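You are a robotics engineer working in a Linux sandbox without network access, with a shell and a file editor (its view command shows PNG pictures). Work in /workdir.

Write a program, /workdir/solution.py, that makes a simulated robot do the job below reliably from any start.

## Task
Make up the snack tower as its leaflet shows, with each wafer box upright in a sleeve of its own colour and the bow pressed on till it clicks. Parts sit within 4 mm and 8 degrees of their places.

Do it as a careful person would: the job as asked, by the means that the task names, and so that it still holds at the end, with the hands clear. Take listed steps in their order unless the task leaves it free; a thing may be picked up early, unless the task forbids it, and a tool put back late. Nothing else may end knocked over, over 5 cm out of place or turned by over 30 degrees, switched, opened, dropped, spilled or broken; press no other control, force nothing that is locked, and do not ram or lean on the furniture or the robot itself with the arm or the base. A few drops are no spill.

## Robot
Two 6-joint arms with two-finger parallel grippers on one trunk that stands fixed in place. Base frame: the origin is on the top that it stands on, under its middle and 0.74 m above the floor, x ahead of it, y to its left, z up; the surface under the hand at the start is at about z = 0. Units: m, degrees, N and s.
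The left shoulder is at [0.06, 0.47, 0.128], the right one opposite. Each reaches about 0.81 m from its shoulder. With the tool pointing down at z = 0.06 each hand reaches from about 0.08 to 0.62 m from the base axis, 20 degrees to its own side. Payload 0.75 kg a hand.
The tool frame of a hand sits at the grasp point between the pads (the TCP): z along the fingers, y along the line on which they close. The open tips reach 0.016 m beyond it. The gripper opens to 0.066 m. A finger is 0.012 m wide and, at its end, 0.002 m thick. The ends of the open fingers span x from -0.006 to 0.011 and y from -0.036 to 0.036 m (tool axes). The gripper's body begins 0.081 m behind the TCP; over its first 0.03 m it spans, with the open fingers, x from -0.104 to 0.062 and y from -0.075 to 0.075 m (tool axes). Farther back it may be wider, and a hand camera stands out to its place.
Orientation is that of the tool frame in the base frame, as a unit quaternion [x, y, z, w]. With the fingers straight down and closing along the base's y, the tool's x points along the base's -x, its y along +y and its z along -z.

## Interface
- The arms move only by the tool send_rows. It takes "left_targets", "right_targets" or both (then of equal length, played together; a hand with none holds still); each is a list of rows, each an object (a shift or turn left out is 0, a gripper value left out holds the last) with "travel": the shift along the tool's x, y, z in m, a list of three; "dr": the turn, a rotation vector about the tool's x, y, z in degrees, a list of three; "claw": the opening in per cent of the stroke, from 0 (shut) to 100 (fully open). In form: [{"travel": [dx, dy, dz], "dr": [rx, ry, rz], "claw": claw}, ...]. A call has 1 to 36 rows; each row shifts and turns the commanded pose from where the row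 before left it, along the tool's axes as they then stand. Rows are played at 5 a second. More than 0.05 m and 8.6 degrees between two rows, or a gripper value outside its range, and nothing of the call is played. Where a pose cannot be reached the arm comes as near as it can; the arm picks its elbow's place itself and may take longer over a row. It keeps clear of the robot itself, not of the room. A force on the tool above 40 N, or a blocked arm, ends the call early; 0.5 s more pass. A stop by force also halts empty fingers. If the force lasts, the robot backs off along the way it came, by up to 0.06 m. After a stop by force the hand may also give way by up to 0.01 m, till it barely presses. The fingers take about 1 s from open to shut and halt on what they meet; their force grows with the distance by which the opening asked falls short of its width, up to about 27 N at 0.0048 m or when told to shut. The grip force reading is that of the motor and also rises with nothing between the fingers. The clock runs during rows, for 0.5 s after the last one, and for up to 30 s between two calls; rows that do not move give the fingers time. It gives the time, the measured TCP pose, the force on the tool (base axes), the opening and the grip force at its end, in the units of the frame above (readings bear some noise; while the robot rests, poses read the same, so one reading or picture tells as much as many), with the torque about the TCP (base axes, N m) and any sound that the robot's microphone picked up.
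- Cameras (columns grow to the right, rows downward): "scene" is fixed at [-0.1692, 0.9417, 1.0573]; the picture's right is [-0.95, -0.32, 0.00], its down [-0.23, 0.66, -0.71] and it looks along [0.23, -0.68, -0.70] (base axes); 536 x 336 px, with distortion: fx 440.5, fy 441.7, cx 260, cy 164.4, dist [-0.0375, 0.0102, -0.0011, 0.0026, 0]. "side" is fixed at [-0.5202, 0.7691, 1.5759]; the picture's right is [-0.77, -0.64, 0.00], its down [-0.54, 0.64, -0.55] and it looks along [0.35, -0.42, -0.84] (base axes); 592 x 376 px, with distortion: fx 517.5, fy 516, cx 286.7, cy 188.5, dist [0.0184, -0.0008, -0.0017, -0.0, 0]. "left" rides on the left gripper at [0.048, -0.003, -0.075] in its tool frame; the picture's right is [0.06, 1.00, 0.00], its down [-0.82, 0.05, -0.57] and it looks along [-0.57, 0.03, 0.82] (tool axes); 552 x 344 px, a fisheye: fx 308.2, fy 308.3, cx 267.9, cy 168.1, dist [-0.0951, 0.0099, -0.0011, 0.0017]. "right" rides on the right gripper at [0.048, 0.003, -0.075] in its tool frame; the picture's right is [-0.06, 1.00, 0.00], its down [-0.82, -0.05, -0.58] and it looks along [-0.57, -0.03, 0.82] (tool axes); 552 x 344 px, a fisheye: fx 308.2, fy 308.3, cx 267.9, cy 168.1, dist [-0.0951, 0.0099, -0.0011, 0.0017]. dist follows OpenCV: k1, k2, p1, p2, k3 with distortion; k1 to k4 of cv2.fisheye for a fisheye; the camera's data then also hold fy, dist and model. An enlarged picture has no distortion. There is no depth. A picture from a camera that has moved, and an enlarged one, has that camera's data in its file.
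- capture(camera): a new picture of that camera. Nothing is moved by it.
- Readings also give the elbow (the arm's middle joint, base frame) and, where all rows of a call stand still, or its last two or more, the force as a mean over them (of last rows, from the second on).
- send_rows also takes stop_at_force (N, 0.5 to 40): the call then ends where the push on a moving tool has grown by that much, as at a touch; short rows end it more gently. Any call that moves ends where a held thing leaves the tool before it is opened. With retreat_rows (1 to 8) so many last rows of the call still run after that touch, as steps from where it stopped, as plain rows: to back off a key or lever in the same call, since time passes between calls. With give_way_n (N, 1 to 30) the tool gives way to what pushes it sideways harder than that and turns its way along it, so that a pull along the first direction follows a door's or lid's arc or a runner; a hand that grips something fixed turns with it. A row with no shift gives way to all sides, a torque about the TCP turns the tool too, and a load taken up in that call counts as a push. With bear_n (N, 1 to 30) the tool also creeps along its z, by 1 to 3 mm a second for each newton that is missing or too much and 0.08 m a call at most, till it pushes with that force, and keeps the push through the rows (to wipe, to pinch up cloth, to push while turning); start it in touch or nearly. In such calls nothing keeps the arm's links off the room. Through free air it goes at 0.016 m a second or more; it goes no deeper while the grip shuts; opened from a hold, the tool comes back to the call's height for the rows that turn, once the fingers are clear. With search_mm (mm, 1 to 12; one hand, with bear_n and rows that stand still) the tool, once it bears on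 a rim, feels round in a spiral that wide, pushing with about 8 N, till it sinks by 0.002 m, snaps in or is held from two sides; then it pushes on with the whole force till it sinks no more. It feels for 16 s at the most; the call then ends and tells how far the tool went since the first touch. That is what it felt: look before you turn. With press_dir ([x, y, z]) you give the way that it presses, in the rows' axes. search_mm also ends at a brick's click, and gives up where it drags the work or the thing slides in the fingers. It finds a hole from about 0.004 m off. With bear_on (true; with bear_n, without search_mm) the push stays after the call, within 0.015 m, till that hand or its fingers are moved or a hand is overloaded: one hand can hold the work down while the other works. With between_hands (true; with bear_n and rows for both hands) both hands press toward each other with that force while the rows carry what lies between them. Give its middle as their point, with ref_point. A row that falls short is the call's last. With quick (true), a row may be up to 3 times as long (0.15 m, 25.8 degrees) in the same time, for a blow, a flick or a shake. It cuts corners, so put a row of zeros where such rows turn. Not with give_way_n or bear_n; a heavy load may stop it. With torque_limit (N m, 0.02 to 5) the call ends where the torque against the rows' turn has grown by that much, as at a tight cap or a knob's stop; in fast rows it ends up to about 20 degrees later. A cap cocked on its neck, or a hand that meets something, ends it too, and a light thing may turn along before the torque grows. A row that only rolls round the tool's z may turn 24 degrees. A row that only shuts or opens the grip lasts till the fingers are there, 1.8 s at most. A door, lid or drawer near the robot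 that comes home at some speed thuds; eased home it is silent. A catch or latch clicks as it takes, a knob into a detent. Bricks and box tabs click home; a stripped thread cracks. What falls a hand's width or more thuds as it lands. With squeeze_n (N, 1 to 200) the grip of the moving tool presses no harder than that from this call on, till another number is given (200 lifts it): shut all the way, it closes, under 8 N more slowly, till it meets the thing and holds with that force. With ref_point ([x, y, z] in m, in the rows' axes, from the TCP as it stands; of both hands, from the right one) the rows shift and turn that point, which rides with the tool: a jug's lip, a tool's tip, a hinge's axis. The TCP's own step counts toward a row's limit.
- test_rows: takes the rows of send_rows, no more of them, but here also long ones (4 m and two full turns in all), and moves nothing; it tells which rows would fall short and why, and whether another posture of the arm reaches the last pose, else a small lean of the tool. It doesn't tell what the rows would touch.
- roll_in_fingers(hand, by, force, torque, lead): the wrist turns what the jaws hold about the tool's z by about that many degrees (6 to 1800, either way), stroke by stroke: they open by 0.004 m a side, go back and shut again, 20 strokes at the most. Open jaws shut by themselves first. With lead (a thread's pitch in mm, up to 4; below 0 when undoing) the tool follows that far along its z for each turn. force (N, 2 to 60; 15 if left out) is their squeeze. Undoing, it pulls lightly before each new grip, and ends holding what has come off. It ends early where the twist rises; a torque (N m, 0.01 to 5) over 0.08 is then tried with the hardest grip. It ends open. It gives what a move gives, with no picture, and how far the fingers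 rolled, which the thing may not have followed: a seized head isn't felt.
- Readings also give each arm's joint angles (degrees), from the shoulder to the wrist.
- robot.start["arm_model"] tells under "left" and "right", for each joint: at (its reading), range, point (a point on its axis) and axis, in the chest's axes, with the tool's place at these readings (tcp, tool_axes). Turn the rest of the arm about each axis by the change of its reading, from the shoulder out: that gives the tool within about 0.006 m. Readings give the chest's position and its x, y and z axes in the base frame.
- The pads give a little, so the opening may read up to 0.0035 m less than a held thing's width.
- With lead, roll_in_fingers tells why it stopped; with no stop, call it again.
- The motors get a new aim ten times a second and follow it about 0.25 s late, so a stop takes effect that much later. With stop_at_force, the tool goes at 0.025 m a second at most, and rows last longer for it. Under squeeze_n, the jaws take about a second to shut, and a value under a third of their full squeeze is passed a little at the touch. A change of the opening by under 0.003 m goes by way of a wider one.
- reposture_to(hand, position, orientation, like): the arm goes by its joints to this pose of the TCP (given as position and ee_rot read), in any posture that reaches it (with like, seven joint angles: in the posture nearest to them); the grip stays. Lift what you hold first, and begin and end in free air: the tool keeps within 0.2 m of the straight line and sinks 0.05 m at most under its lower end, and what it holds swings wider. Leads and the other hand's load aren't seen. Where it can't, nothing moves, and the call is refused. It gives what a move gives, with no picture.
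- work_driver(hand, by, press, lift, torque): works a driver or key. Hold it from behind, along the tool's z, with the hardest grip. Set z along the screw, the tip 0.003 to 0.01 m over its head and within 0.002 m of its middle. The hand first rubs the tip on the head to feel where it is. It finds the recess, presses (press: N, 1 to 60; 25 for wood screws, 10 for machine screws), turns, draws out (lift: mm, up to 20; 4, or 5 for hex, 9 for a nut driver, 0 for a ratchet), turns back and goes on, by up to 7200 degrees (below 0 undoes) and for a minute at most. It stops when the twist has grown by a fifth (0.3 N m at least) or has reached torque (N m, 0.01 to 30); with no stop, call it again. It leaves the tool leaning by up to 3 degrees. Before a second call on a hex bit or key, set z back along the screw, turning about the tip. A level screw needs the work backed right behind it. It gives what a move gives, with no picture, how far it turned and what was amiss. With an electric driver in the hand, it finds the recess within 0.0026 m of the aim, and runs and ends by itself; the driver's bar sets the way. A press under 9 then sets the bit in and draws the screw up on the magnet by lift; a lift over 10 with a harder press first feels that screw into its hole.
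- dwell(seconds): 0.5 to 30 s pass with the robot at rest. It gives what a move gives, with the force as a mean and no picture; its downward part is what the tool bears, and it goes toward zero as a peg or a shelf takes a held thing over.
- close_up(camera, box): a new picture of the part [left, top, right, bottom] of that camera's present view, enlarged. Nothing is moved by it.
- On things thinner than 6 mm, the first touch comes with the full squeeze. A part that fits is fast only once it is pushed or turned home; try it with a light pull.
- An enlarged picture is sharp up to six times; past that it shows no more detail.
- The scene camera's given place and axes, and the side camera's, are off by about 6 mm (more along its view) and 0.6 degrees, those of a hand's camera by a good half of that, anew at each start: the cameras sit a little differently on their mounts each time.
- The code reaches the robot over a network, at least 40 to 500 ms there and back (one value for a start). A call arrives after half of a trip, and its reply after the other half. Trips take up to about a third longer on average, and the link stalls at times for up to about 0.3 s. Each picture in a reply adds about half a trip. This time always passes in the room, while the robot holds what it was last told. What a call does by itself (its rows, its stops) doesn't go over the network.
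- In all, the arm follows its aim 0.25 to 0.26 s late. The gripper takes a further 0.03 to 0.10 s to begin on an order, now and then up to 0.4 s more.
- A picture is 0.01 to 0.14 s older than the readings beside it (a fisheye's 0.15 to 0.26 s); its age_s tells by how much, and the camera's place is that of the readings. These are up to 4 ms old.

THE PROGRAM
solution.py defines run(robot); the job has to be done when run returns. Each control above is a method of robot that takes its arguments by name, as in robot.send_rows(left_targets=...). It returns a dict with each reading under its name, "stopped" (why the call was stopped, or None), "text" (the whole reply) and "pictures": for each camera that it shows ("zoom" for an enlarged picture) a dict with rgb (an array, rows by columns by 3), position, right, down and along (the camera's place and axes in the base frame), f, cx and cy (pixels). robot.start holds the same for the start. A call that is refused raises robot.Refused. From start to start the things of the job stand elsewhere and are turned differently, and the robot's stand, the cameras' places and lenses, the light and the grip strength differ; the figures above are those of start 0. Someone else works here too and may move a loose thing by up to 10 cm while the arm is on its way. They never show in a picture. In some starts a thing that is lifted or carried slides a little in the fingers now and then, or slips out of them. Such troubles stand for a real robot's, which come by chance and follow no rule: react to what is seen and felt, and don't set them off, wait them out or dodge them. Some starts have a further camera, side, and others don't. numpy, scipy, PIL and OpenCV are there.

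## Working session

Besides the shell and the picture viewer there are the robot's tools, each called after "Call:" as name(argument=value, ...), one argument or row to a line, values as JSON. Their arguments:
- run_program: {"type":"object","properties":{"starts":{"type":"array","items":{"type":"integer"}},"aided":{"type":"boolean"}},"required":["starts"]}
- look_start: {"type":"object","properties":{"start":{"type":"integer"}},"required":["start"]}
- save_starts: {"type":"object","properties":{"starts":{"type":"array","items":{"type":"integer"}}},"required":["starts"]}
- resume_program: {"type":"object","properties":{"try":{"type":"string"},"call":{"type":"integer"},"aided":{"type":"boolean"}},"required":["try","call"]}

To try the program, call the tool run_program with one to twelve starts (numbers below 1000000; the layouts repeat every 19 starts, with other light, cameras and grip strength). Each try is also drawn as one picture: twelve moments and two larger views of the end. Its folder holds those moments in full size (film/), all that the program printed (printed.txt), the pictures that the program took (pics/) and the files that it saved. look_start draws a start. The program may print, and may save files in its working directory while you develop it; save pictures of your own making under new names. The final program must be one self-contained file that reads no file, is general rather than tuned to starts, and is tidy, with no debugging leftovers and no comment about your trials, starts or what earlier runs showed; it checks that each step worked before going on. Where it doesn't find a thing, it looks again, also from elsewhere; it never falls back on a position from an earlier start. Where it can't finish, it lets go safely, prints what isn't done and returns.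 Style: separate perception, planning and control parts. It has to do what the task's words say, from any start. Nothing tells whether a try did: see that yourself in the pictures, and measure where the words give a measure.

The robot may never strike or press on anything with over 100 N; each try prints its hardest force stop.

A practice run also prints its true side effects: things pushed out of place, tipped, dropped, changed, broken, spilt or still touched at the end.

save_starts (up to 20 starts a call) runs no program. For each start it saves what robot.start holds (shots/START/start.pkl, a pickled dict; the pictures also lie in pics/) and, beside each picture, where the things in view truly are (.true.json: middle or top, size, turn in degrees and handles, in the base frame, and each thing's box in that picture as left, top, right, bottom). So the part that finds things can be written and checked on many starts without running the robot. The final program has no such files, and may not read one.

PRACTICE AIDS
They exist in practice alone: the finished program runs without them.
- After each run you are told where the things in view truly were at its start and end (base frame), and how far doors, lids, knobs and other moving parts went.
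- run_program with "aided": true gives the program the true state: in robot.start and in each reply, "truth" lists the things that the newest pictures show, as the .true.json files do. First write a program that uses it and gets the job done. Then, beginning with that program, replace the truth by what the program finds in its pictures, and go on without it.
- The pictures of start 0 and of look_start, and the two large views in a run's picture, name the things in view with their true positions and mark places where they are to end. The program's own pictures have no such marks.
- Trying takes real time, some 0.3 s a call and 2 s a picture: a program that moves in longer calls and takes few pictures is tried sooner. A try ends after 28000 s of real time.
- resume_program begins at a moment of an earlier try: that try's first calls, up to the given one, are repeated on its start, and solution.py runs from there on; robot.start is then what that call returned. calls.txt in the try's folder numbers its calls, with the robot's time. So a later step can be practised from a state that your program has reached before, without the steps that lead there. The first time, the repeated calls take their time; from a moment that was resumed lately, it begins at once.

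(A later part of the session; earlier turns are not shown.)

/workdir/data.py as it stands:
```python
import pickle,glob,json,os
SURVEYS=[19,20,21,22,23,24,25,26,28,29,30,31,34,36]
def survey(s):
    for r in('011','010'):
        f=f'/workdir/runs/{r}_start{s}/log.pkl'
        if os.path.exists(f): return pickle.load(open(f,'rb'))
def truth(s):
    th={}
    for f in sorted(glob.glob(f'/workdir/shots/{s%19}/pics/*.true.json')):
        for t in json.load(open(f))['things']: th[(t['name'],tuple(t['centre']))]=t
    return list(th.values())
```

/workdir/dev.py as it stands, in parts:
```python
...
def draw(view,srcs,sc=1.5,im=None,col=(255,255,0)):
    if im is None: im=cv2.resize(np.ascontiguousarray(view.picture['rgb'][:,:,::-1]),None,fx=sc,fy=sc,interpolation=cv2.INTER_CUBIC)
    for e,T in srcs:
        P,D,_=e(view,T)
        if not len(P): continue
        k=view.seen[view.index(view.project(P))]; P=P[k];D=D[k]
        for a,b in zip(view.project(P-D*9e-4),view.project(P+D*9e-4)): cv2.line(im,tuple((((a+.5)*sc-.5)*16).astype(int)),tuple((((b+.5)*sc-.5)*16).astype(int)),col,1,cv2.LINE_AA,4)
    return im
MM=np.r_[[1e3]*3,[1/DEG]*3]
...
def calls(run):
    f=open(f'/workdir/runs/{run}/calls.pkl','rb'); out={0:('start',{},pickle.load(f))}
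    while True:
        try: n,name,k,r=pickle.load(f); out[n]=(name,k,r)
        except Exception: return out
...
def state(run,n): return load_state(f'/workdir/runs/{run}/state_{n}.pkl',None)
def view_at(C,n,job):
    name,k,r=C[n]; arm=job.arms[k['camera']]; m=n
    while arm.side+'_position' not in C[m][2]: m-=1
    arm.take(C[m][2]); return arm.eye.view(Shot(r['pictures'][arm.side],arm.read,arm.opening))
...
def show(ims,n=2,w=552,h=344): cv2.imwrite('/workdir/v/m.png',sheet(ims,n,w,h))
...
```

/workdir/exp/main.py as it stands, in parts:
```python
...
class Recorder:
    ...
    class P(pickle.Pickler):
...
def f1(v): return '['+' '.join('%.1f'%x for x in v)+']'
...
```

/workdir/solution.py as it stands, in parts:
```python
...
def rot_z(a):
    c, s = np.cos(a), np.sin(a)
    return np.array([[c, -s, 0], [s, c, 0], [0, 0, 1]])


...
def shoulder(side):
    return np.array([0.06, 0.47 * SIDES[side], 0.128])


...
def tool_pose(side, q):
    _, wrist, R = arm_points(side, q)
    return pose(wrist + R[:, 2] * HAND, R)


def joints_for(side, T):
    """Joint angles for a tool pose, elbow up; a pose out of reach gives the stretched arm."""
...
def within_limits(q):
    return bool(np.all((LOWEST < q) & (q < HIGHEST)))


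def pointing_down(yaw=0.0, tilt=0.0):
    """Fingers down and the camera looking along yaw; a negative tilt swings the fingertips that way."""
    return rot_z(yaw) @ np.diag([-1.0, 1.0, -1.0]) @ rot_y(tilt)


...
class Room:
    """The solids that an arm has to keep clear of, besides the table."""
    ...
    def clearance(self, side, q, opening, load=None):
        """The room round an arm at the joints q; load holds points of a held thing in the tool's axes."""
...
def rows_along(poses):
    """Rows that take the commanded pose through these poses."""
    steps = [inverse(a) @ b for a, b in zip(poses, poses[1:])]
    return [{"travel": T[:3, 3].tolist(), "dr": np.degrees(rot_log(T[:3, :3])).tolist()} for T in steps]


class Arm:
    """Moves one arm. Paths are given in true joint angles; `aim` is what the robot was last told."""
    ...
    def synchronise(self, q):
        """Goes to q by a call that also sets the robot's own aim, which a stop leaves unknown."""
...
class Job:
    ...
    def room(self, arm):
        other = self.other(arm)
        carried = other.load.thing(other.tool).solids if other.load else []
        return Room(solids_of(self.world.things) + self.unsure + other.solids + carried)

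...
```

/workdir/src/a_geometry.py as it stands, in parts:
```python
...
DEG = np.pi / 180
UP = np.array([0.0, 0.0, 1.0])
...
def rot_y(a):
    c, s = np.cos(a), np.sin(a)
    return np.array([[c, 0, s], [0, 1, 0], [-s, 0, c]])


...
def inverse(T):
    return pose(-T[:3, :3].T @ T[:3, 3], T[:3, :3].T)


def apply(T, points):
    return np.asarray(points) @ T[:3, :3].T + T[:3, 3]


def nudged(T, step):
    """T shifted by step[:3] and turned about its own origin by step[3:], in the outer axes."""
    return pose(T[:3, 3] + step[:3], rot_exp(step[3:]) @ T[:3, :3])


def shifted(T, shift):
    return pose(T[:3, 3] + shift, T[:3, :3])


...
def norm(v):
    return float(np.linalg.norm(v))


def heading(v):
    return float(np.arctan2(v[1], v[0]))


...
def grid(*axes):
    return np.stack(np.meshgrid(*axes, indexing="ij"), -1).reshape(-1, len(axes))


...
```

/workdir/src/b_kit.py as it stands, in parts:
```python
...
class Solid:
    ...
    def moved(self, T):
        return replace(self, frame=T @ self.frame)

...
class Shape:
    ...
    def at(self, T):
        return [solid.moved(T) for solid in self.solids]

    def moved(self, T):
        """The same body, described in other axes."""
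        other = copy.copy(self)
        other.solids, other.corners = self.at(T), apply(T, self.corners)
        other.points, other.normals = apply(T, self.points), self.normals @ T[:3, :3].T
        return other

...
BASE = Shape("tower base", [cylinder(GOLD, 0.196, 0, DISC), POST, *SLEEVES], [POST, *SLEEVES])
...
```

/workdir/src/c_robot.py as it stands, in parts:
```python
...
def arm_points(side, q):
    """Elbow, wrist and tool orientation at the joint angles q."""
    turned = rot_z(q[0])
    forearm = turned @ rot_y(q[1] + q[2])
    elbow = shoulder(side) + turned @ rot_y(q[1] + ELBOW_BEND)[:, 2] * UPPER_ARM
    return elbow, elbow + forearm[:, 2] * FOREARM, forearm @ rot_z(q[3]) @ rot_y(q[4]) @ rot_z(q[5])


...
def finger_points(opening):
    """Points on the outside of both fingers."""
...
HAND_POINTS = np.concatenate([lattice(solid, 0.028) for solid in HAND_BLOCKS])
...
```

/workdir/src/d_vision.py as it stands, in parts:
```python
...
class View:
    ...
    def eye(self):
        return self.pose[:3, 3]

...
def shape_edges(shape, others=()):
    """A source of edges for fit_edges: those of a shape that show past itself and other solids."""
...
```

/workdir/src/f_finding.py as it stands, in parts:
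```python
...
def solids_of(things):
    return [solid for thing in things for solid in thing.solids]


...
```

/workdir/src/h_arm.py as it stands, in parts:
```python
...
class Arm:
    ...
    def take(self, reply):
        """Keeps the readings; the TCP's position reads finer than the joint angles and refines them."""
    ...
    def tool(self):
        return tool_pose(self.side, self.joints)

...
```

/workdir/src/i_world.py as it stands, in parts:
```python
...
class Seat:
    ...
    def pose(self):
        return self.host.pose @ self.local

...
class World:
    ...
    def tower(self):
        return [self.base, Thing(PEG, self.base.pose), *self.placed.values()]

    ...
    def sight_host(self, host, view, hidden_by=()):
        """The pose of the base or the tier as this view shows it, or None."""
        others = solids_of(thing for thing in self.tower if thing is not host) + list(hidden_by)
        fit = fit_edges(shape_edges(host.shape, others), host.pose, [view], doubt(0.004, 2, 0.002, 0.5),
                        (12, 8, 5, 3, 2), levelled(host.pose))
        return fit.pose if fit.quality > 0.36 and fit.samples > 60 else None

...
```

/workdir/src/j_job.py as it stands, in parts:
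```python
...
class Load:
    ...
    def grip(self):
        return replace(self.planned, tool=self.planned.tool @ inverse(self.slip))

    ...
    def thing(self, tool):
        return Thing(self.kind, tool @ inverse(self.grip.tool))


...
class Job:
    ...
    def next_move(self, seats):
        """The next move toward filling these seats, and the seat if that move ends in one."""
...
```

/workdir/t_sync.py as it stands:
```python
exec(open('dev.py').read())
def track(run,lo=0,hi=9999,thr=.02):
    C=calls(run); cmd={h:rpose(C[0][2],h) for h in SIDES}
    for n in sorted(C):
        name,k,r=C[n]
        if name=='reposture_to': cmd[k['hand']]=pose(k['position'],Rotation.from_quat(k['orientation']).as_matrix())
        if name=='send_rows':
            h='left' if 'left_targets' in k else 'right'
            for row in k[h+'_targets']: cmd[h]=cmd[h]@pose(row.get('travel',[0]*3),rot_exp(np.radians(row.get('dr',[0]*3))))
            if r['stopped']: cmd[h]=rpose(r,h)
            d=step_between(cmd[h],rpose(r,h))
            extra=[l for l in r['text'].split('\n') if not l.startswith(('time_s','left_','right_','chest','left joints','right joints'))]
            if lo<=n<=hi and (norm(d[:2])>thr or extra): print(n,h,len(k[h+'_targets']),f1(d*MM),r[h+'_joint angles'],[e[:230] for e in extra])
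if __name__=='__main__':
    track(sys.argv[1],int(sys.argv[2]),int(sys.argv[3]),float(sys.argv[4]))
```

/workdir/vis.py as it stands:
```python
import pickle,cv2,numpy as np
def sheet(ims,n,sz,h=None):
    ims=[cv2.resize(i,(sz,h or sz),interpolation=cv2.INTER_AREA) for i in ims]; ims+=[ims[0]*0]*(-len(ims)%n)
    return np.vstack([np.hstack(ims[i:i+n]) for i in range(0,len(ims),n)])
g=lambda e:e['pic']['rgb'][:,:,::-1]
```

```bash
cd /workdir && export OMP_NUM_THREADS=1 OPENBLAS_NUM_THREADS=1 && python3 t_sync.py 016_start43 655 666 0 | cut -c1-400; for r in 42 43 44 50 56; do echo $r; python3 t_sync.py 016_start$r 0 999 0.014 | cut -c1-330 | grep -v heard | head -8; done; grep -n "lower left \(2[0-9]\|1[0-9]\|[6-9]\)\." runs/016*/log.txt | cut -c1-120; grep -h -B3 -A3 "confirm.*q0.35" runs/016_start{42,43,50,56}/log.txt | cut -c1-150
```

```text
655 right 17 [1.5 -0.4 2.0 0.4 -0.2 -0.0] [46.4, -30.5, 0.0, 140.7, -12.4, 85.1, 137.7] []
656 right 2 [1.4 -1.0 0.6 0.1 0.1 -0.1] [46.4, -30.2, 0.0, 140.7, -12.4, 85.1, 137.8] []
658 right 3 [1.8 0.2 5.0 0.1 -0.1 -0.3] [47.5, -27.5, 0.0, 143.5, -12.5, 80.1, 140.2] ["right hand out of reach, approached as far as the arm can: row 2 (row 2: the arm would meet the robot's body; short by 0.003 m and 0.0 degrees)"]
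659 right 2 [0.9 0.1 2.8 -0.5 0.5 -0.5] [47.7, -27.4, 0.0, 143.7, -12.6, 79.7, 140.2] []
660 right 2 [1.1 0.7 12.8 0.2 -0.2 0.2] [47.8, -27.4, 0.0, 143.9, -12.6, 79.5, 140.2] ["right hand out of reach, approached as far as the arm can: row 1 (row 1: the arm would meet the robot's body; short by 0.01 m and 1.0 degrees)"]
661 right 8 [-1.7 -1.8 7.4 -0.4 0.4 0.3] [48.0, -33.0, 0.0, 136.4, -12.5, 91.0, 137.3] []
663 left 2 [-1.7 0.8 -1.5 0.1 0.3 0.2] [6.8, -29.8, 0.0, 104.3, -2.3, 107.2, 5.0] []
664 right 16 [-4.0 -0.7 8.9 0.3 -0.2 0.4] [5.3, -29.5, 0.0, 101.1, 0.8, 110.5, 5.7] []
666 right 2 [-0.0 -0.2 -0.2 -0.1 -0.0 0.0] [5.2, -29.5, 0.0, 101.2, 0.8, 110.5, 5.6] []
42
43
237 left 26 [0.0 0.0 0.0 0.0 0.0 0.0] [128.3, -4.1, 0.0, 135.7, -30.6, 79.7, 1.2] ['stopped in row 8 (left hand): the held thing left the tool; the commanded pose is now the measured one']
658 right 3 [1.8 0.2 5.0 0.1 -0.1 -0.3] [47.5, -27.5, 0.0, 143.5, -12.5, 80.1, 140.2] ["right hand out of reach, approached as far as the arm can: row 2 (row 2: the arm would meet the robot's body; short by 0.003 m and 0.0 degrees)"]
660 right 2 [1.1 0.7 12.8 0.2 -0.2 0.2] [47.8, -27.4, 0.0, 143.9, -12.6, 79.5, 140.2] ["right hand out of reach, approached as far as the arm can: row 1 (row 1: the arm would meet the robot's body; short by 0.01 m and 1.0 degrees)"]
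44
50
56
runs/016_start43/log.txt:109:#357 t702 c91 lower left 11.9 drift [1.4 1.0] F[5.6 13.9 6.3]
runs/016_start43/log.txt:184:#660 t1400 c222 lower left 28.2 drift [-0.2 -0.1] F[1.9 2.0 2.5]
runs/016_start50/log.txt:51:#184 t357 c47 lower left 6.6 drift [0.4 -1.1] F[0.2 -1.0 2.0]
runs/016_start56/log.txt:77:#241 t466 c54 lower left 24.6 drift [-1.0 0.6] F[-3.3 7.0 7.5]
runs/016_start56/log.txt:80:#251 t478 c55 lower left 24.9 drift [-0.5 0.4] F[2.0 -4.4 14.2]
runs/016_start56/log.txt:83:#257 t486 c55 lower left 25.0 drift [0.5 1.7] F[0.2 0.0 10.3]
runs/016_start56/log.txt:86:#269 t501 c56 lower left 25.4 drift [-0.7 -0.5] F[3.1 -8.2 16.7]
runs/016_start56/log.txt:89:#278 t512 c56 lower left 25.1 drift [-0.1 -0.1] F[4.3 -10.3 10.6]
runs/016_start56/log.txt:92:#289 t525 c57 lower left 24.9 drift [-0.2 1.0] F[2.8 -10.5 10.0]
```

```bash
cd /workdir && sed -n '66,100p' runs/016_start56/log.txt | cut -c1-150; sed -n '101,116p' runs/016_start43/log.txt | cut -c1-150
```

```text
#212 t417 c51 sight_host q0.68 n165 [-0.1 0.2 -0.4 0.0 0.1 0.0]
#212 t417 c51 check_seated q0.66 n35 miss [-0.6 0.6 -0.3] TRUE wafer box [264.0 98.0 65.0] y21.0 t0
#212 t417 c51 next_move ==== left gr[508.9 131.9 56.5] w16 lean11 cost1.5 -> [311.6 -23.8 64.5] seat
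#215 t423 c52 confirm gr[508.9 131.9 56.5] True q0.80 n66 [-2.2 -0.7 0.6 1.2 0.4 -1.2]
#220 t430 c52 lower left -3.7 drift [-1.2 0.8] F[-6.3 4.5 -0.9]
#223 t435 c52 set_fingers 0.0 -> 15.2 F11.0
#225 t437 c53 find_held q0.57 n50 [0.4 0.3 -1.9 0.7 2.2 -0.1] from [0.8 0.0 -1.4 0.0 0.3 0.0]
#228 t448 c53 sight_host q0.71 n227 [1.7 0.2 -0.9 -0.4 -0.1 0.0]
#228 t448 c53 find_held q0.50 n41 [0.1 0.2 -1.8 0.7 2.3 -0.2] from [0.4 0.3 -1.9 0.7 2.2 -0.1]
#230 t451 c54 sight_host q0.59 n156 [-0.4 0.9 0.5 -0.6 -0.2 -0.1]
#230 t451 c54 find_held q0.64 n21 [0.2 0.2 -1.8 0.7 2.5 -0.2] from [0.1 0.2 -1.8 0.7 2.3 -0.2]
#241 t466 c54 lower left 24.6 drift [-1.0 0.6] F[-3.3 7.0 7.5]
#243 t467 c54 sight_host q0.57 n156 [0.3 -0.1 -0.1 -0.6 -0.4 0.1]
#243 t467 c55 find_held q0.67 n19 [0.3 0.6 -2.6 0.8 2.4 -0.2] from [0.2 0.2 -1.8 0.7 2.5 -0.2]
#251 t478 c55 lower left 24.9 drift [-0.5 0.4] F[2.0 -4.4 14.2]
#253 t480 c55 sight_host q0.55 n156 [-0.1 -0.1 -0.3 -0.5 -0.4 -0.1]
#253 t480 c55 find_held q0.62 n20 [0.0 0.8 -2.6 0.9 2.4 -0.2] from [0.3 0.6 -2.6 0.8 2.4 -0.2]
#257 t486 c55 lower left 25.0 drift [0.5 1.7] F[0.2 0.0 10.3]
#259 t487 c56 sight_host q0.58 n151 [0.2 0.3 -0.0 -0.5 -0.3 0.1]
#259 t487 c56 find_held q0.70 n17 [0.1 0.9 -2.7 0.9 2.6 -0.3] from [0.0 0.8 -2.6 0.9 2.4 -0.2]
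#269 t501 c56 lower left 25.4 drift [-0.7 -0.5] F[3.1 -8.2 16.7]
#271 t502 c56 sight_host q0.58 n147 [0.2 -0.3 0.0 -0.5 -0.4 -0.1]
#271 t502 c56 find_held q0.67 n18 [0.0 0.8 -2.9 0.9 2.8 -0.3] from [0.1 0.9 -2.7 0.9 2.6 -0.3]
#278 t512 c56 lower left 25.1 drift [-0.1 -0.1] F[4.3 -10.3 10.6]
#280 t513 c57 sight_host q0.57 n164 [-0.1 -0.2 -0.1 -0.6 -0.3 0.1]
#280 t513 c57 find_held q0.65 n19 [-0.0 0.9 -3.0 0.9 2.6 -0.3] from [0.0 0.8 -2.9 0.9 2.8 -0.3]
#289 t525 c57 lower left 24.9 drift [-0.2 1.0] F[2.8 -10.5 10.0]
#291 t527 c57 sight_host q0.54 n157 [-0.2 0.4 0.5 -0.5 -0.3 -0.1]
#291 t527 c57 find_held q0.72 n16 [0.2 0.9 -3.3 0.9 2.6 -0.4] from [-0.0 0.9 -3.0 0.9 2.6 -0.3]
#302 t541 c57 lower left 1.0 drift [-0.1 1.3] F[0.1 0.4 1.0]
#303 t541 c58 find_held q0.65 n15 [-0.1 0.3 -2.9 0.9 2.2 -0.4] from [0.2 0.9 -3.3 0.9 2.6 -0.4]
#306 t546 c58 sight_host q0.63 n171 [0.2 -0.4 -0.2 -0.6 -0.3 0.1]
#306 t546 c58 check_seated q0.78 n25 miss [-0.0 0.7 -0.5] TRUE wafer box [311.0 -21.0 65.0] y-159.0 t0
#306 t546 c58 next_move ==== right up[419.0 -230.5 45.5] w28 lean-18 cost0.8 -> [289.0 38.2 118.9] seat
#310 t559 c59 confirm up[419.0 -230.5 45.5] True q0.69 n145 [-0.6 0.4 -1.3 0.2 0.3 0.1]
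#334 t648 c84 confirm up[327.8 -194.2 45.5] True q0.74 n157 [-1.3 1.3 -0.7 0.3 0.2 0.2]
#338 t654 c84 lower left 0.4 drift [-0.5 0.7] F[1.0 2.0 3.2]
#339 t656 c84 set_fingers 0.0 -> 27.3 F18.2
#341 t658 c85 find_held q0.67 n112 [-1.3 0.0 -1.5 0.1 -0.3 -0.3] from [-0.9 0.0 -1.2 0.0 -0.4 0.0]
#343 t667 c86 find_held q0.52 n112 [-1.3 0.0 -1.5 0.0 -0.3 -0.3] from [-1.3 0.0 -1.5 0.1 -0.3 -0.3]
#346 t676 c88 sight_host q0.58 n204 [2.1 -0.9 -0.6 -0.4 -0.6 0.3]
#349 t691 c91 sight_host q0.70 n120 [1.8 0.7 -1.6 -0.1 -0.5 -0.4]
#349 t691 c91 find_held q0.54 n462 [-5.6 0.6 -0.8 0.1 0.3 -0.5] from [-1.3 0.0 -1.5 0.0 -0.3 -0.3]
#357 t702 c91 lower left 11.9 drift [1.4 1.0] F[5.6 13.9 6.3]
#359 t703 c92 find_held q0.50 n110 [-1.4 0.2 -1.5 0.1 -0.1 -0.3] from [-5.6 0.6 -0.8 0.1 0.3 -0.5]
#362 t709 c95 sight_host q0.65 n133 [1.5 0.3 -1.1 -0.4 -0.3 -0.4]
#365 t724 c97 sight_host q0.59 n210 [2.2 -0.7 -0.5 -0.2 -0.5 0.3]
#365 t724 c97 find_held q0.61 n456 [-4.1 -0.1 -1.6 -0.5 0.3 -0.3] from [-1.4 0.2 -1.5 0.1 -0.1 -0.3]
#375 t737 c98 lower left 0.1 drift [0.3 0.6] F[3.9 9.8 9.2]
#376 t737 c98 find_held q0.49 n112 [-1.4 -0.2 -1.5 -0.2 -0.2 -0.2] from [-4.1 -0.1 -1.6 -0.5 0.3 -0.3]
#380 t749 c99 check_seated q0.60 n155 miss [1.6 -2.0 -1.2] TRUE upper tier [253.0 17.0 156.0] y4.0 t0
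```

```bash
cd /workdir && export OMP_NUM_THREADS=1 OPENBLAS_NUM_THREADS=1 && cat > t1.py <<'E'
exec(open('dev.py').read())
run='016_start56'; C=calls(run); job=state(run,212); w=job.world
for n in [215,225,228,230,243,253,259,271,280,291,303,306]:
    t=min([t for t in C[n][2]['truth'] if t['name']=='wafer box'],key=lambda t:norm(np.array(t['centre'])-([.507,.129,.07] if n<226 else [.311,-.021,.11])))
    v=view_at(C,n,job); print(n,t['centre'],t.get('yaw'),t.get('tilt'),t.get('z_range') or [k for k in t][4:] if n==215 else [t[k] for k in t if k.startswith(('z','up','hei','bot'))],f1(v.tool[:3,3]*1e3))
mv,seat=job.next_move(w.open_seats); S=mv.thing.shape.moved(inverse(mv.grip.tool)); ims=[]
for n,sl in ((225,[0.4,0.3,-1.9,0.7,2.2,-0.1]),(228,[0.1,0.2,-1.8,0.7,2.3,-0.2]),(243,[0.3,0.6,-2.6,0.8,2.4,-0.2]),(303,[-0.1,0.3,-2.9,0.9,2.2,-0.4])):
    v=view_at(C,n,job); T=v.tool@nudged(np.eye(4),np.array(sl)/MM); src=[(shape_edges(S),T)]
    if n>226:
        b=w.sight_host(w.base,v,S.at(T)); src.append((shape_edges(BASE,S.at(T)+solids_of(w.tower[1:])),b))
    ims.append(draw(v,src,4)[0:800,600:1600])
show(ims,2,750,600)
E
python3 t1.py
```

```text
215 [0.507, 0.129, 0.057] 91.0 0 ['tilt', 'foot_top_z'] [507.6 138.1 150.3]
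225 [0.506, 0.129, 0.084] 91.0 0 [] [505.8 135.6 122.3]
228 [0.352, 0.027, 0.065] 81.0 0 [] [287.0 15.7 237.3]
230 [0.313, -0.023, 0.101] -159.0 1 [] [309.8 -24.0 138.5]
243 [0.309, -0.02, 0.098] -159.0 1 [] [305.4 -22.3 134.8]
253 [0.311, -0.02, 0.099] -159.0 1 [] [307.5 -22.3 135.6]
259 [0.311, -0.018, 0.098] -159.0 2 [] [307.6 -20.1 134.5]
271 [0.311, -0.018, 0.097] -159.0 1 [] [308.2 -20.5 133.0]
280 [0.309, -0.021, 0.099] -159.0 2 [] [306.3 -23.7 134.7]
291 [0.31, -0.017, 0.096] -159.0 2 [] [306.6 -18.8 132.5]
303 [0.311, -0.021, 0.066] -159.0 1 [] [307.8 -22.3 102.2]
306 [0.311, -0.021, 0.065] -159.0 0 [] [307.9 -22.6 144.7]
```

View /workdir/v/m.png

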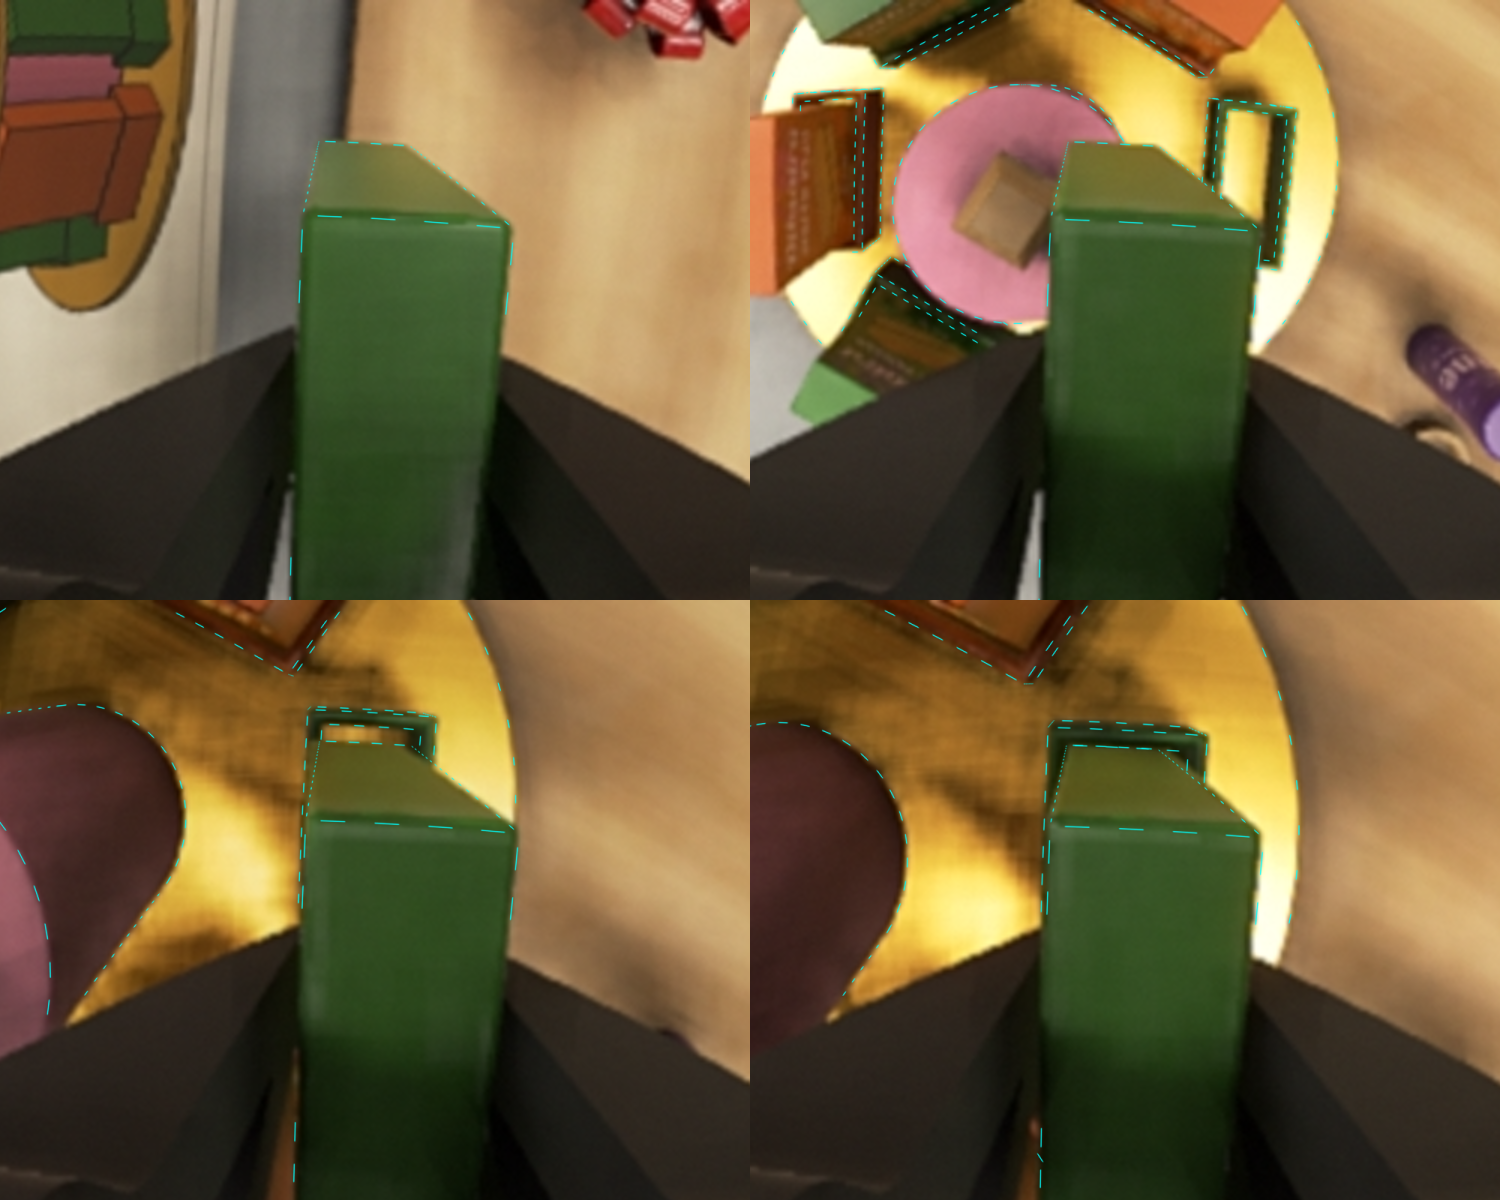

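```bash
cd /workdir && export OMP_NUM_THREADS=1 OPENBLAS_NUM_THREADS=1 && cat > t1.py <<'E'
exec(open('dev.py').read())
run='016_start56'; C=calls(run); job=state(run,212); w=job.world; arm=job.arms['left']
mv,seat=job.next_move(w.open_seats); foot=apply(inverse(mv.grip.tool),[0,0,-.0475]); R=seat.pose[:3,:3]
arm.take(C[305][2]); ref=apply(shifted(arm.tool,[0,0,0]),foot); arm.take(C[302][2]); ref=apply(arm.tool,foot); print(np.degrees(arm.joints), heading(R[:,0])/DEG)
line=[]
for n in range(231,303):
    if C[n][0]=='capture': print(' '.join(line)); line=[]; continue
    arm.take(C[n][2]); d=(apply(arm.tool,foot)-ref)@R*1e3; line.append('(%.1f %.1f %.0f)'%tuple(d))
print(' '.join(line))
E
python3 t1.py
```

```text
[-66.41  42.03  50.03   8.66  86.52  92.08] -68.4063343344537
(-1.0 -0.8 32) (1.8 0.1 33) (0.6 0.2 31) (-1.8 -0.2 30) (0.2 -0.1 31) (0.4 -0.2 31) (-0.6 0.3 30) (0.1 -1.2 30) (-2.4 -1.8 26) (-1.6 -1.7 26) (-0.1 -1.2 25) (-0.3 -2.0 33)
(0.4 -2.0 29) (0.3 -1.6 30) (1.1 -1.5 31) (0.6 -0.2 33) (-1.4 -0.8 28) (-2.5 -0.5 25) (-1.9 -0.4 25) (0.4 -0.5 25) (0.2 -0.2 33)
(-3.1 0.1 29) (-2.4 0.7 26) (-2.3 0.6 25) (-1.5 1.0 24) (-2.4 0.6 32)
(-0.2 1.7 31) (0.2 2.0 30) (0.3 -0.0 31) (-0.2 1.8 27) (3.8 1.8 34) (1.4 2.6 32) (0.7 2.5 32) (0.4 1.9 26) (0.3 1.4 25) (1.2 1.6 25) (-1.6 1.4 31)
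(-0.5 -1.6 30) (-1.5 -1.6 29) (-2.2 -2.2 30) (1.1 -2.1 30) (0.1 -2.1 28) (0.4 -1.9 24) (1.7 -1.5 24) (1.0 -1.8 32)
(-0.7 -0.4 29) (-1.1 -0.5 29) (1.0 1.5 30) (-1.0 -0.9 33) (1.6 0.4 28) (-0.2 0.5 30) (-2.0 0.2 26) (-2.1 0.5 24) (-1.1 0.7 24) (-4.0 0.3 30)
(-0.4 -1.2 31) (1.8 -0.7 31) (-1.7 -0.9 24) (0.9 0.2 24) (1.4 -0.1 21) (0.3 -0.1 16) (-0.0 0.0 12) (0.2 -0.4 9) (0.3 0.2 5) (0.0 0.0 0) (0.0 0.0 0)
```

```bash
cd /workdir && cat > exp/body.py <<'E'
import pickle
def run(robot):
    rng=np.random.default_rng(1); out=[]; side='right'
    arm=Arm(robot,side,set()); room=Room([])
    arm.synchronise(joints_for(side,pose([.25,-.3,.25],pointing_down())))
    while len(out)<420:
        if len(out)<300: a=rng.uniform(-.6,2.2); p=shoulder(side)*[1,1,0]+rot_z(a)@[rng.uniform(.09,.24),0,rng.uniform(.02,.2)]
        else: p=np.array([rng.uniform(-.08,.16),rng.uniform(-.2,.05),rng.uniform(.02,.2)])
        T=pose(p,pointing_down(rng.uniform(-np.pi,np.pi),rng.uniform(-.8,.8)*rng.choice([.3,1])))
        q=joints_for(side,T)
        if not within_limits(q): continue
        c=room.clearance(side,q,.04)
        if c<-.01: continue
        path=[tool_pose(side,x) for x in np.linspace(arm.aim,q,7)]
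        try: r=robot.test_rows(right_targets=rows_along(path))
        except robot.Refused as e: r={'text':'REFUSED '+str(e)}
        out.append((q,c,r['text']))
    pickle.dump(out,open('body.pkl','wb'))
E
cat src/[a-y]_*.py exp/body.py > solution.py
```

```text
(no output)
```

Call:
run_program(
  starts=[4],
  aided=true,
)

```text
start 4: the program ran to its end; ended at 112 s after 421 calls; force stops 0; side effects: none; picture: runs/017_start4/film.png
truly, at the start (base frame, m): tower base middle [0.188, -0.007, 0.073], turned -103.0 degrees; wafer box middle [0.257, 0.269, 0.057], turned -155.0 degrees; wafer box middle [0.351, -0.008, 0.057], turned 99.0 degrees; wafer box middle [0.162, 0.157, 0.057], turned 80.0 degrees; wafer box middle [0.338, 0.22, 0.057], turned 58.0 degrees; wafer box middle [0.396, -0.117, 0.057], turned -154.0 degrees; wafer box middle [0.446, 0.175, 0.057], turned 79.0 degrees; upper tier middle [0.364, -0.26, 0.046], turned -90.0 degrees; sweet tube middle [0.078, -0.18, 0.038], turned 117.0 degrees; sweet tube middle [0.076, -0.269, 0.038], turned -66.0 degrees; sweet tube middle [0.415, -0.066, 0.047], turned -68.0 degrees; sweet tube middle [0.118, -0.359, 0.038], turned -166.0 degrees; ribbon bow middle [0.267, 0.155, 0.033], turned 12.0 degrees; tower kit board middle [0.309, -0.035, 0.011], turned -90.0 degrees; tower leaflet middle [0.579, -0.026, 0.133], turned -91.0 degrees; yellow duster middle [0.365, 0.435, 0.014]
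truly, at the end (base frame, m): tower base middle [0.188, -0.007, 0.073], turned -103.0 degrees; wafer box middle [0.257, 0.269, 0.057], turned -155.0 degrees; wafer box middle [0.351, -0.008, 0.057], turned 99.0 degrees; wafer box middle [0.162, 0.157, 0.057], turned 80.0 degrees; wafer box middle [0.338, 0.22, 0.057], turned 58.0 degrees; wafer box middle [0.396, -0.117, 0.057], turned -154.0 degrees; wafer box middle [0.446, 0.175, 0.057], turned 79.0 degrees; upper tier middle [0.364, -0.26, 0.046], turned -90.0 degrees; sweet tube middle [0.078, -0.18, 0.038], turned 117.0 degrees; sweet tube middle [0.076, -0.269, 0.038], turned -66.0 degrees; sweet tube middle [0.415, -0.066, 0.047], turned -68.0 degrees; sweet tube middle [0.118, -0.359, 0.038], turned -166.0 degrees; ribbon bow middle [0.267, 0.155, 0.033], turned 12.0 degrees; tower kit board middle [0.309, -0.035, 0.011], turned -90.0 degrees; red dishcloth middle [0.398, -0.514, 0.019]; yellow duster middle [0.365, 0.435, 0.014]
```

```bash
cd /workdir; python3 - <<'E'
import pickle,re,collections
o=pickle.load(open('runs/017_start4/body.pkl','rb'))
c=collections.Counter(re.sub(r'[-\d.]+','N',t)[:330] for q,cl,t in o)
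for k,v in c.most_common(8): print(v,k)
E
```

```text
365 every row is in reach
25 right hand would fall short: row N (row N: the arm would meet the robot's body; short by N m and N degrees; no clear posture reaches the last pose from here; it does with the tool turned by [N, N, N] degrees about the base axes)
17 right hand would fall short: row N (row N: the arm would meet the robot's body; short by N m and N degrees; no clear posture reaches the last pose from here)
7 right hand would fall short: row N (row N: the arm would meet the robot's body; short by N m and N degrees; another posture of the arm reaches the last pose)
3 right hand would fall short: row N, N (row N: the arm would meet the robot's body; short by N m and N degrees; no clear posture reaches the last pose from here)
2 right hand would fall short: row N, N (row N: the arm would meet the robot's body; short by N m and N degrees; another posture of the arm reaches the last pose)
1 right hand would fall short: row N, N (row N: the arm would meet the robot's body; short by N m and N degrees; no clear posture reaches the last pose from here; it does with the tool turned by [N, N, N] degrees about the base axes)
```

```bash
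cd /workdir && export OMP_NUM_THREADS=1 OPENBLAS_NUM_THREADS=1 && cat > t1.py <<'E'
exec(open('dev.py').read())
import re
o=pickle.load(open('runs/017_start4/body.pkl','rb')); rows=[]
for i,(q,c,t) in enumerate(o):
    T=tool_pose('right',q); el,wr,_=arm_points('right',q); P=np.r_[apply(T,HAND_POINTS),apply(T,finger_points(.066))]; S=shoulder('right')
    def seg(a,b): u=np.clip((P-a)@(b-a)/norm(b-a)**2,0,1); d=np.linalg.norm(P-a-np.outer(u,b-a),axis=1); return d.min(),P[d.argmin()]
    knee=S+rot_z(q[0])@rot_y(q[1])[:,2]*.3
    up=seg(S,knee); base=seg(S*[1,1,0],S); pole=seg(np.zeros(3),UP)
    m=re.search(r'short by ([\d.]+) m',t); bad=float(m[1]) if m and '6 (row' in t else 0 if not m else -1
    rows.append((i,bad,c,up[0],base[0],base[1][2],pole[0],pole[1][2],np.degrees(q[2]),np.degrees(q[4])))
a=np.array(rows); print('i short clear upper base z pole z q3 q5')
np.set_printoptions(precision=3)
b=a[a[:,1]!=0]; print(np.c_[b[:,0],b[:,1:8]*1e3,b[:,8:]].round().astype(int)[np.argsort(b[:,2])][-42:])
g=a[a[:,1]==0]; print('ok upper',np.sort(g[:,3])[:12]*1e3,'base',np.sort(g[:,4])[:12]*1e3,'pole',np.sort(g[:,6])[:12]*1e3)
q=np.radians([47.8,-27.4,143.9,-12.6,79.5,140.2]); T=tool_pose('right',q); P=apply(T,HAND_POINTS); knee=S+rot_z(q[0])@rot_y(q[1])[:,2]*.3; print(seg(S,knee),seg(S*[1,1,0],S))
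E
python3 t1.py
```

```text
i short clear upper base z pole z q3 q5
[[250  15  -6  66  66 136 262 146 154  64]
 [238  21  -5  63  63 123 278 127 155  62]
 [346 117  -5 271 312 227  28 207 119  34]
 [229  12  -5  38  52 167 424 147 156 100]
 [280  38  -4  73  64  92 516  97 162  58]
 [ 87  33  -2  67  66 122 458 100 158  51]
 [ 50  39  -1  67  67 138 321 138 157  57]
 [116  36  -1  67  67 126 325 140 160  53]
 [387  75  -1 310 351 123  32 126  98  63]
 [272  30  -1  70  67 110 309  97 162  45]
 [ 53  25   0  68  68 120 292 120 158  53]
 [122  26   0  68  68 122 279 273 153  65]
 [214  34   0  69  68 119 237 168 156  59]
 [194   6   1 117 110  87 507  86 154  49]
 [125   6   3  76  76 171 248 200 147  77]
 [368  70   4 309 341 166  34 163  95  71]
 [385  78   5 303 349 187  38 207  96  68]
 [166   9   5  60  62 185 395 211 154  93]
 [186  19   6  76  76 140 475 124 156  57]
 [129  31   7  75  75 112 249 110 154  56]
 [409  67   7 273 311 146  40 128  99  67]
 [120  14   8  79  79 150 271 184 151  69]
 [139  21   9  77  77 124 253 192 154  63]
 [247   6   9 107 106 114 347 118 152  47]
 [311  83   9 315 341 119  42  91 106  54]
 [105   9  10  80  80 147 257 167 150  68]
 [294  34  10  95  94 115 256  91 154  48]
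 [356  34  10 274 284 165  43 198 109  73]
 [258  15  10  79  79 178 228 200 148  81]
 [132   7  12  84  84 153 257 183 145  77]
 [391  16  14 268 305 155  47 374  96  95]
 [ 21  10  14  88  88  92 236 105 154  57]
 [159  11  15  83  83 108 439  49 153  66]
 [172  24  15  83  83 118 265 118 152  58]
 [ 51   7  17  61  82 191 347 234 149 106]
 [297   6  19  87  87 134 406 146 149  63]
 [ 15  15  22  91  91 127 422 104 156  51]
 [ 93  26  23  95  93 104 296 107 153  58]
 [ 80   4  30 104 104 120 339  55 145  72]
 [ 57   5  30 102 102 133 331 149 142  79]
 [266   4  30 111 111 122 315 248 141  78]
 [304  20  30 287 306 176  73 178 102  78]]
ok upper [47.169 48.053 54.115 57.145 58.481 60.428 61.593 61.883 63.576 64.218 64.573 66.114] base [47.169 48.053 54.115 58.481 60.428 60.644 61.883 63.576 64.395 64.573 66.114 66.826] pole [23.807 24.192 25.635 28.467 28.86  28.945 30.24  30.291 33.476 33.614 37.004 37.57 ]
(np.float64(0.09299041223532391), array([ 0.106, -0.401,  0.169])) (np.float64(0.09299041223532391), array([ 0.106, -0.401,  0.169]))
```

```bash
cd /workdir && export OMP_NUM_THREADS=1 OPENBLAS_NUM_THREADS=1 && cat > t1.py <<'E'
exec(open('dev.py').read())
import re
o=pickle.load(open('runs/017_start4/body.pkl','rb')); S=shoulder('right')
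o=[(q,t) for q,c,t in o]+[(np.radians([47.7,-27.4,144.2,-12.6,79.3,140.2]),'short')]
bad=np.array(['short' in t for q,t in o]); G=grid(np.arange(-.12,.1,.015),np.arange(-.075,.08,.015),np.arange(-.2,.02,.015))
P=np.array([apply(tool_pose('right',q),G) for q,_ in o])
def seg(a,b):
    a=np.broadcast_to(a,(len(o),3))[:,None]; b=np.broadcast_to(b,(len(o),3))[:,None]
    u=np.clip(((P-a)*(b-a)).sum(2)/(((b-a)**2).sum(2)+1e-9),0,1); return np.linalg.norm(P-a-u[...,None]*(b-a),axis=2)
knee=np.array([S+rot_z(q[0])@rot_y(q[1])[:,2]*.3 for q,_ in o])
D={'upper':seg(S,knee),'base':seg(S*[1,1,0],S),'low':seg(S*[1,1,0],S*[1,1,.5]),'sh':seg(S,S),'pole':seg(np.zeros(3),UP),'pole2':seg(np.zeros(3),UP*.13)}
left=bad.copy()
for it in range(6):
    best=None
    for k,d in D.items():
        thr=np.sort(d[~bad],0)[1]; n=(d[left]<thr).sum(0); i=n.argmax()
        if best is None or n[i]>best[0]: best=n[i],k,i,thr[i]
    n,k,i,thr=best; left&=D[k][:,i]>=thr; print(n,k,G[i]*1e3,'r %.0f'%(thr*1e3),'left',left.sum(),left[-1])
E
python3 t1.py
```

```text
21 low [  0.   0. -65.] r 153 left 35 True
8 low [  0. -75. -65.] r 124 left 27 True
7 low [  0.  75. -65.] r 129 left 20 True
6 pole2 [  0.   0. -35.] r 99 left 14 True
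2 upper [-120.    0.  -65.] r 79 left 12 True
2 upper [ 45. -45. -35.] r 95 left 10 True
```

```bash
cd /workdir && export OMP_NUM_THREADS=1 OPENBLAS_NUM_THREADS=1 && cat t_plan.py | head -40; python3 -c "
from data import *
for t in truth(0)+truth(7): 
    if t.get('tilt'): print(t)
"
```

```text
from dev import *
def layout(s,rng):
    tr=truth(s); N={t['name']:t for t in tr}
    lv=lambda t,dx=0:pose([*t['centre'][:2],t['foot_top_z'][0]],rot_z((t['yaw']+90)*DEG))@pose([dx,0,0])
    base=Thing(BASE,lv(N['tower base'])); th=[base]
    if 'tower kit board' in N: th.append(Thing(BOARD,lv(N['tower kit board'])))
    else: th.append(Thing(BOARD,pose([.309,-.035,0])))
    if 'tower leaflet' in N: th.append(Thing(LEAFLET,lv(N['tower leaflet'],-.0965)))
    th+=[Thing(TIER,lv(N['upper tier'])),Thing(BOW,lv(N['ribbon bow']))]; cols=list(rng.permutation(6))
    for t in tr:
        if t['name'] in('wafer box','sweet tube'):
            sh=TUBE if t['name']=='sweet tube' else (GREEN_BOX,ORANGE_BOX)[cols.pop()%2]; R=rot_z((t['yaw']+90)*DEG)
            if t['tilt']: R=rot_z((t['yaw']+rng.choice([0,180]))*DEG)@(rot_x(90*DEG) if sh is not TUBE and abs(t['centre'][2]-.022)<.0015 else rot_y(90*DEG))
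            th.append(Thing(sh,pose(t['centre'],R)))
    return th
if __name__=='__main__':
  for s in map(int,sys.argv[1:]) if len(sys.argv)>1 else range(19):
    rng=np.random.default_rng(s); th=layout(s,rng); base,board=th[:2]; t0=time.time(); out=[]
    P=grid(np.arange(.05,.55,.02),np.arange(-.4,.4,.02),[0]); d=PLANK.moved(board.pose).distance(P+[0,0,.0045]); loc=apply(inverse(board.pose),P); ins=(np.abs(loc[:,:2])<[.12,.29]).all(1)
    P[ins,2]=.009; spots=P[(ins|(d>.03))&(distance_from([h.moved(board.pose) for h in HOLDERS],P+[0,0,.005])>.028)]
    spots=np.c_[spots,np.ones(len(spots))]
    tier=base.pose@pose([0,0,POST_TOP])
    stages=[[((ORANGE_BOX,GREEN_BOX)[k%2],base.pose@sl.frame@pose([0,0,.0475-sl.half[2]])) for k,sl in enumerate(SLEEVES)],[(TIER,tier)],[(BOW,tier@pose([0,0,KNOB_TOP]))],[(TUBE,tier@r.frame@pose([0,0,.038-r.half[2]])) for r in RINGS]]
    RISE={GREEN_BOX:(.003,.034),ORANGE_BOX:(.003,.034),TIER:(0,.028),BOW:(0,.018),TUBE:(.008,.028)}
    done=[]; Q={h:joints_for(h,pose([.25,.45*SIDES[h],.3],pointing_down())) for h in SIDES}
    for st in stages:
        while st:
            shapes={sh for sh,_ in st}; loose=lambda sh:[t for t in th if t.shape is sh and t not in done]; seats=lambda sh:[T for x,T in st if x is sh]
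            ms=[m for sh in shapes if (m:=plan_fitting(loose(sh),seats(sh),RISE[sh],th,0))]; final=bool(ms)
            if not ms: ms=[m for sh in shapes for t in loose(sh)[:1] if (m:=plan_standing(t,seats(sh),RISE[sh],th,spots,0))][:1]
            if not ms: ms=[m for sh in shapes for t in loose(sh)[:1] if t.lying and (m:=plan_laying(t,th,spots,0))][:1]
            if not ms or len(out)>30: out.append('FAIL:'+str([(t.shape.name,t.middle.round(3).tolist()) for sh in shapes for t in loose(sh)])+str([T[:2,3].round(3).tolist() for _,T in st])); break
            m=min(ms,key=lambda m:m.cost); lean=np.arctan2(-m.grip.tool[2,0],-m.grip.tool[2,2])/DEG
            hov=shifted(m.start@m.grip.tool,UP*.04); r1=route(m.side,Q[m.side],hov,Room(solids_of(th)),m.grip.opening)
            g=shifted(m.goal@m.grip.tool,UP*(RISE[m.thing.shape][1] if final else .02)); r2=route(m.side,joints_for(m.side,hov),g,Room(solids_of([t for t in th if t is not m.thing])),m.grip.width,apply(inverse(m.grip.tool),m.thing.shape.corners))
            Q[m.side]=joints_for(m.side,pose([.25,.35*SIDES[m.side],.3],pointing_down()))
            if not(r1 and r2 and final) or m.cost>2.5: out.append('%s%s%s%d/%d:%.1f%s%s'%('' if final else '>',m.side[0].upper(),m.thing.shape.name[:2],m.grip.width*1e3,round(lean),m.cost,'' if r1 else '!r1','' if r2 else '!r2'))
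            m.thing.pose=m.goal
            if final: done.append(m.thing); st[:]=[x for x in st if norm(x[1][:3,3]-m.goal[:3,3])>.005]
    print(s,'%.0fs'%(time.time()-t0),' '.join(out),flush=True)
{'name': 'wafer box', 'centre': [0.48, 0.32, 0.008], 'size': [0.044, 0.016, 0.095], 'yaw': -73.0, 'tilt': 90, 'foot_top_z': [0.0, 0.016], 'box': [139, 189, 159, 208]}
{'name': 'wafer box', 'centre': [0.02, 0.206, 0.022], 'size': [0.044, 0.016, 0.095], 'yaw': 179.0, 'tilt': 90, 'foot_top_z': [0.0, 0.044], 'box': [259, 237, 284, 262]}
{'name': 'wafer box', 'centre': [0.315, 0.361, 0.015], 'size': [0.044, 0.016, 0.095], 'yaw': 162.0, 'tilt': 82, 'foot_top_z': [0.0, 0.03], 'box': [337, 120, 367, 146]}
{'name': 'sweet tube', 'centre': [0.114, -0.32, 0.011], 'size': [0.022, 0.022, 0.076], 'yaw': 90.0, 'tilt': 90, 'foot_top_z': [-0.004, 0.026], 'box': [151, 287, 191, 310]}
```

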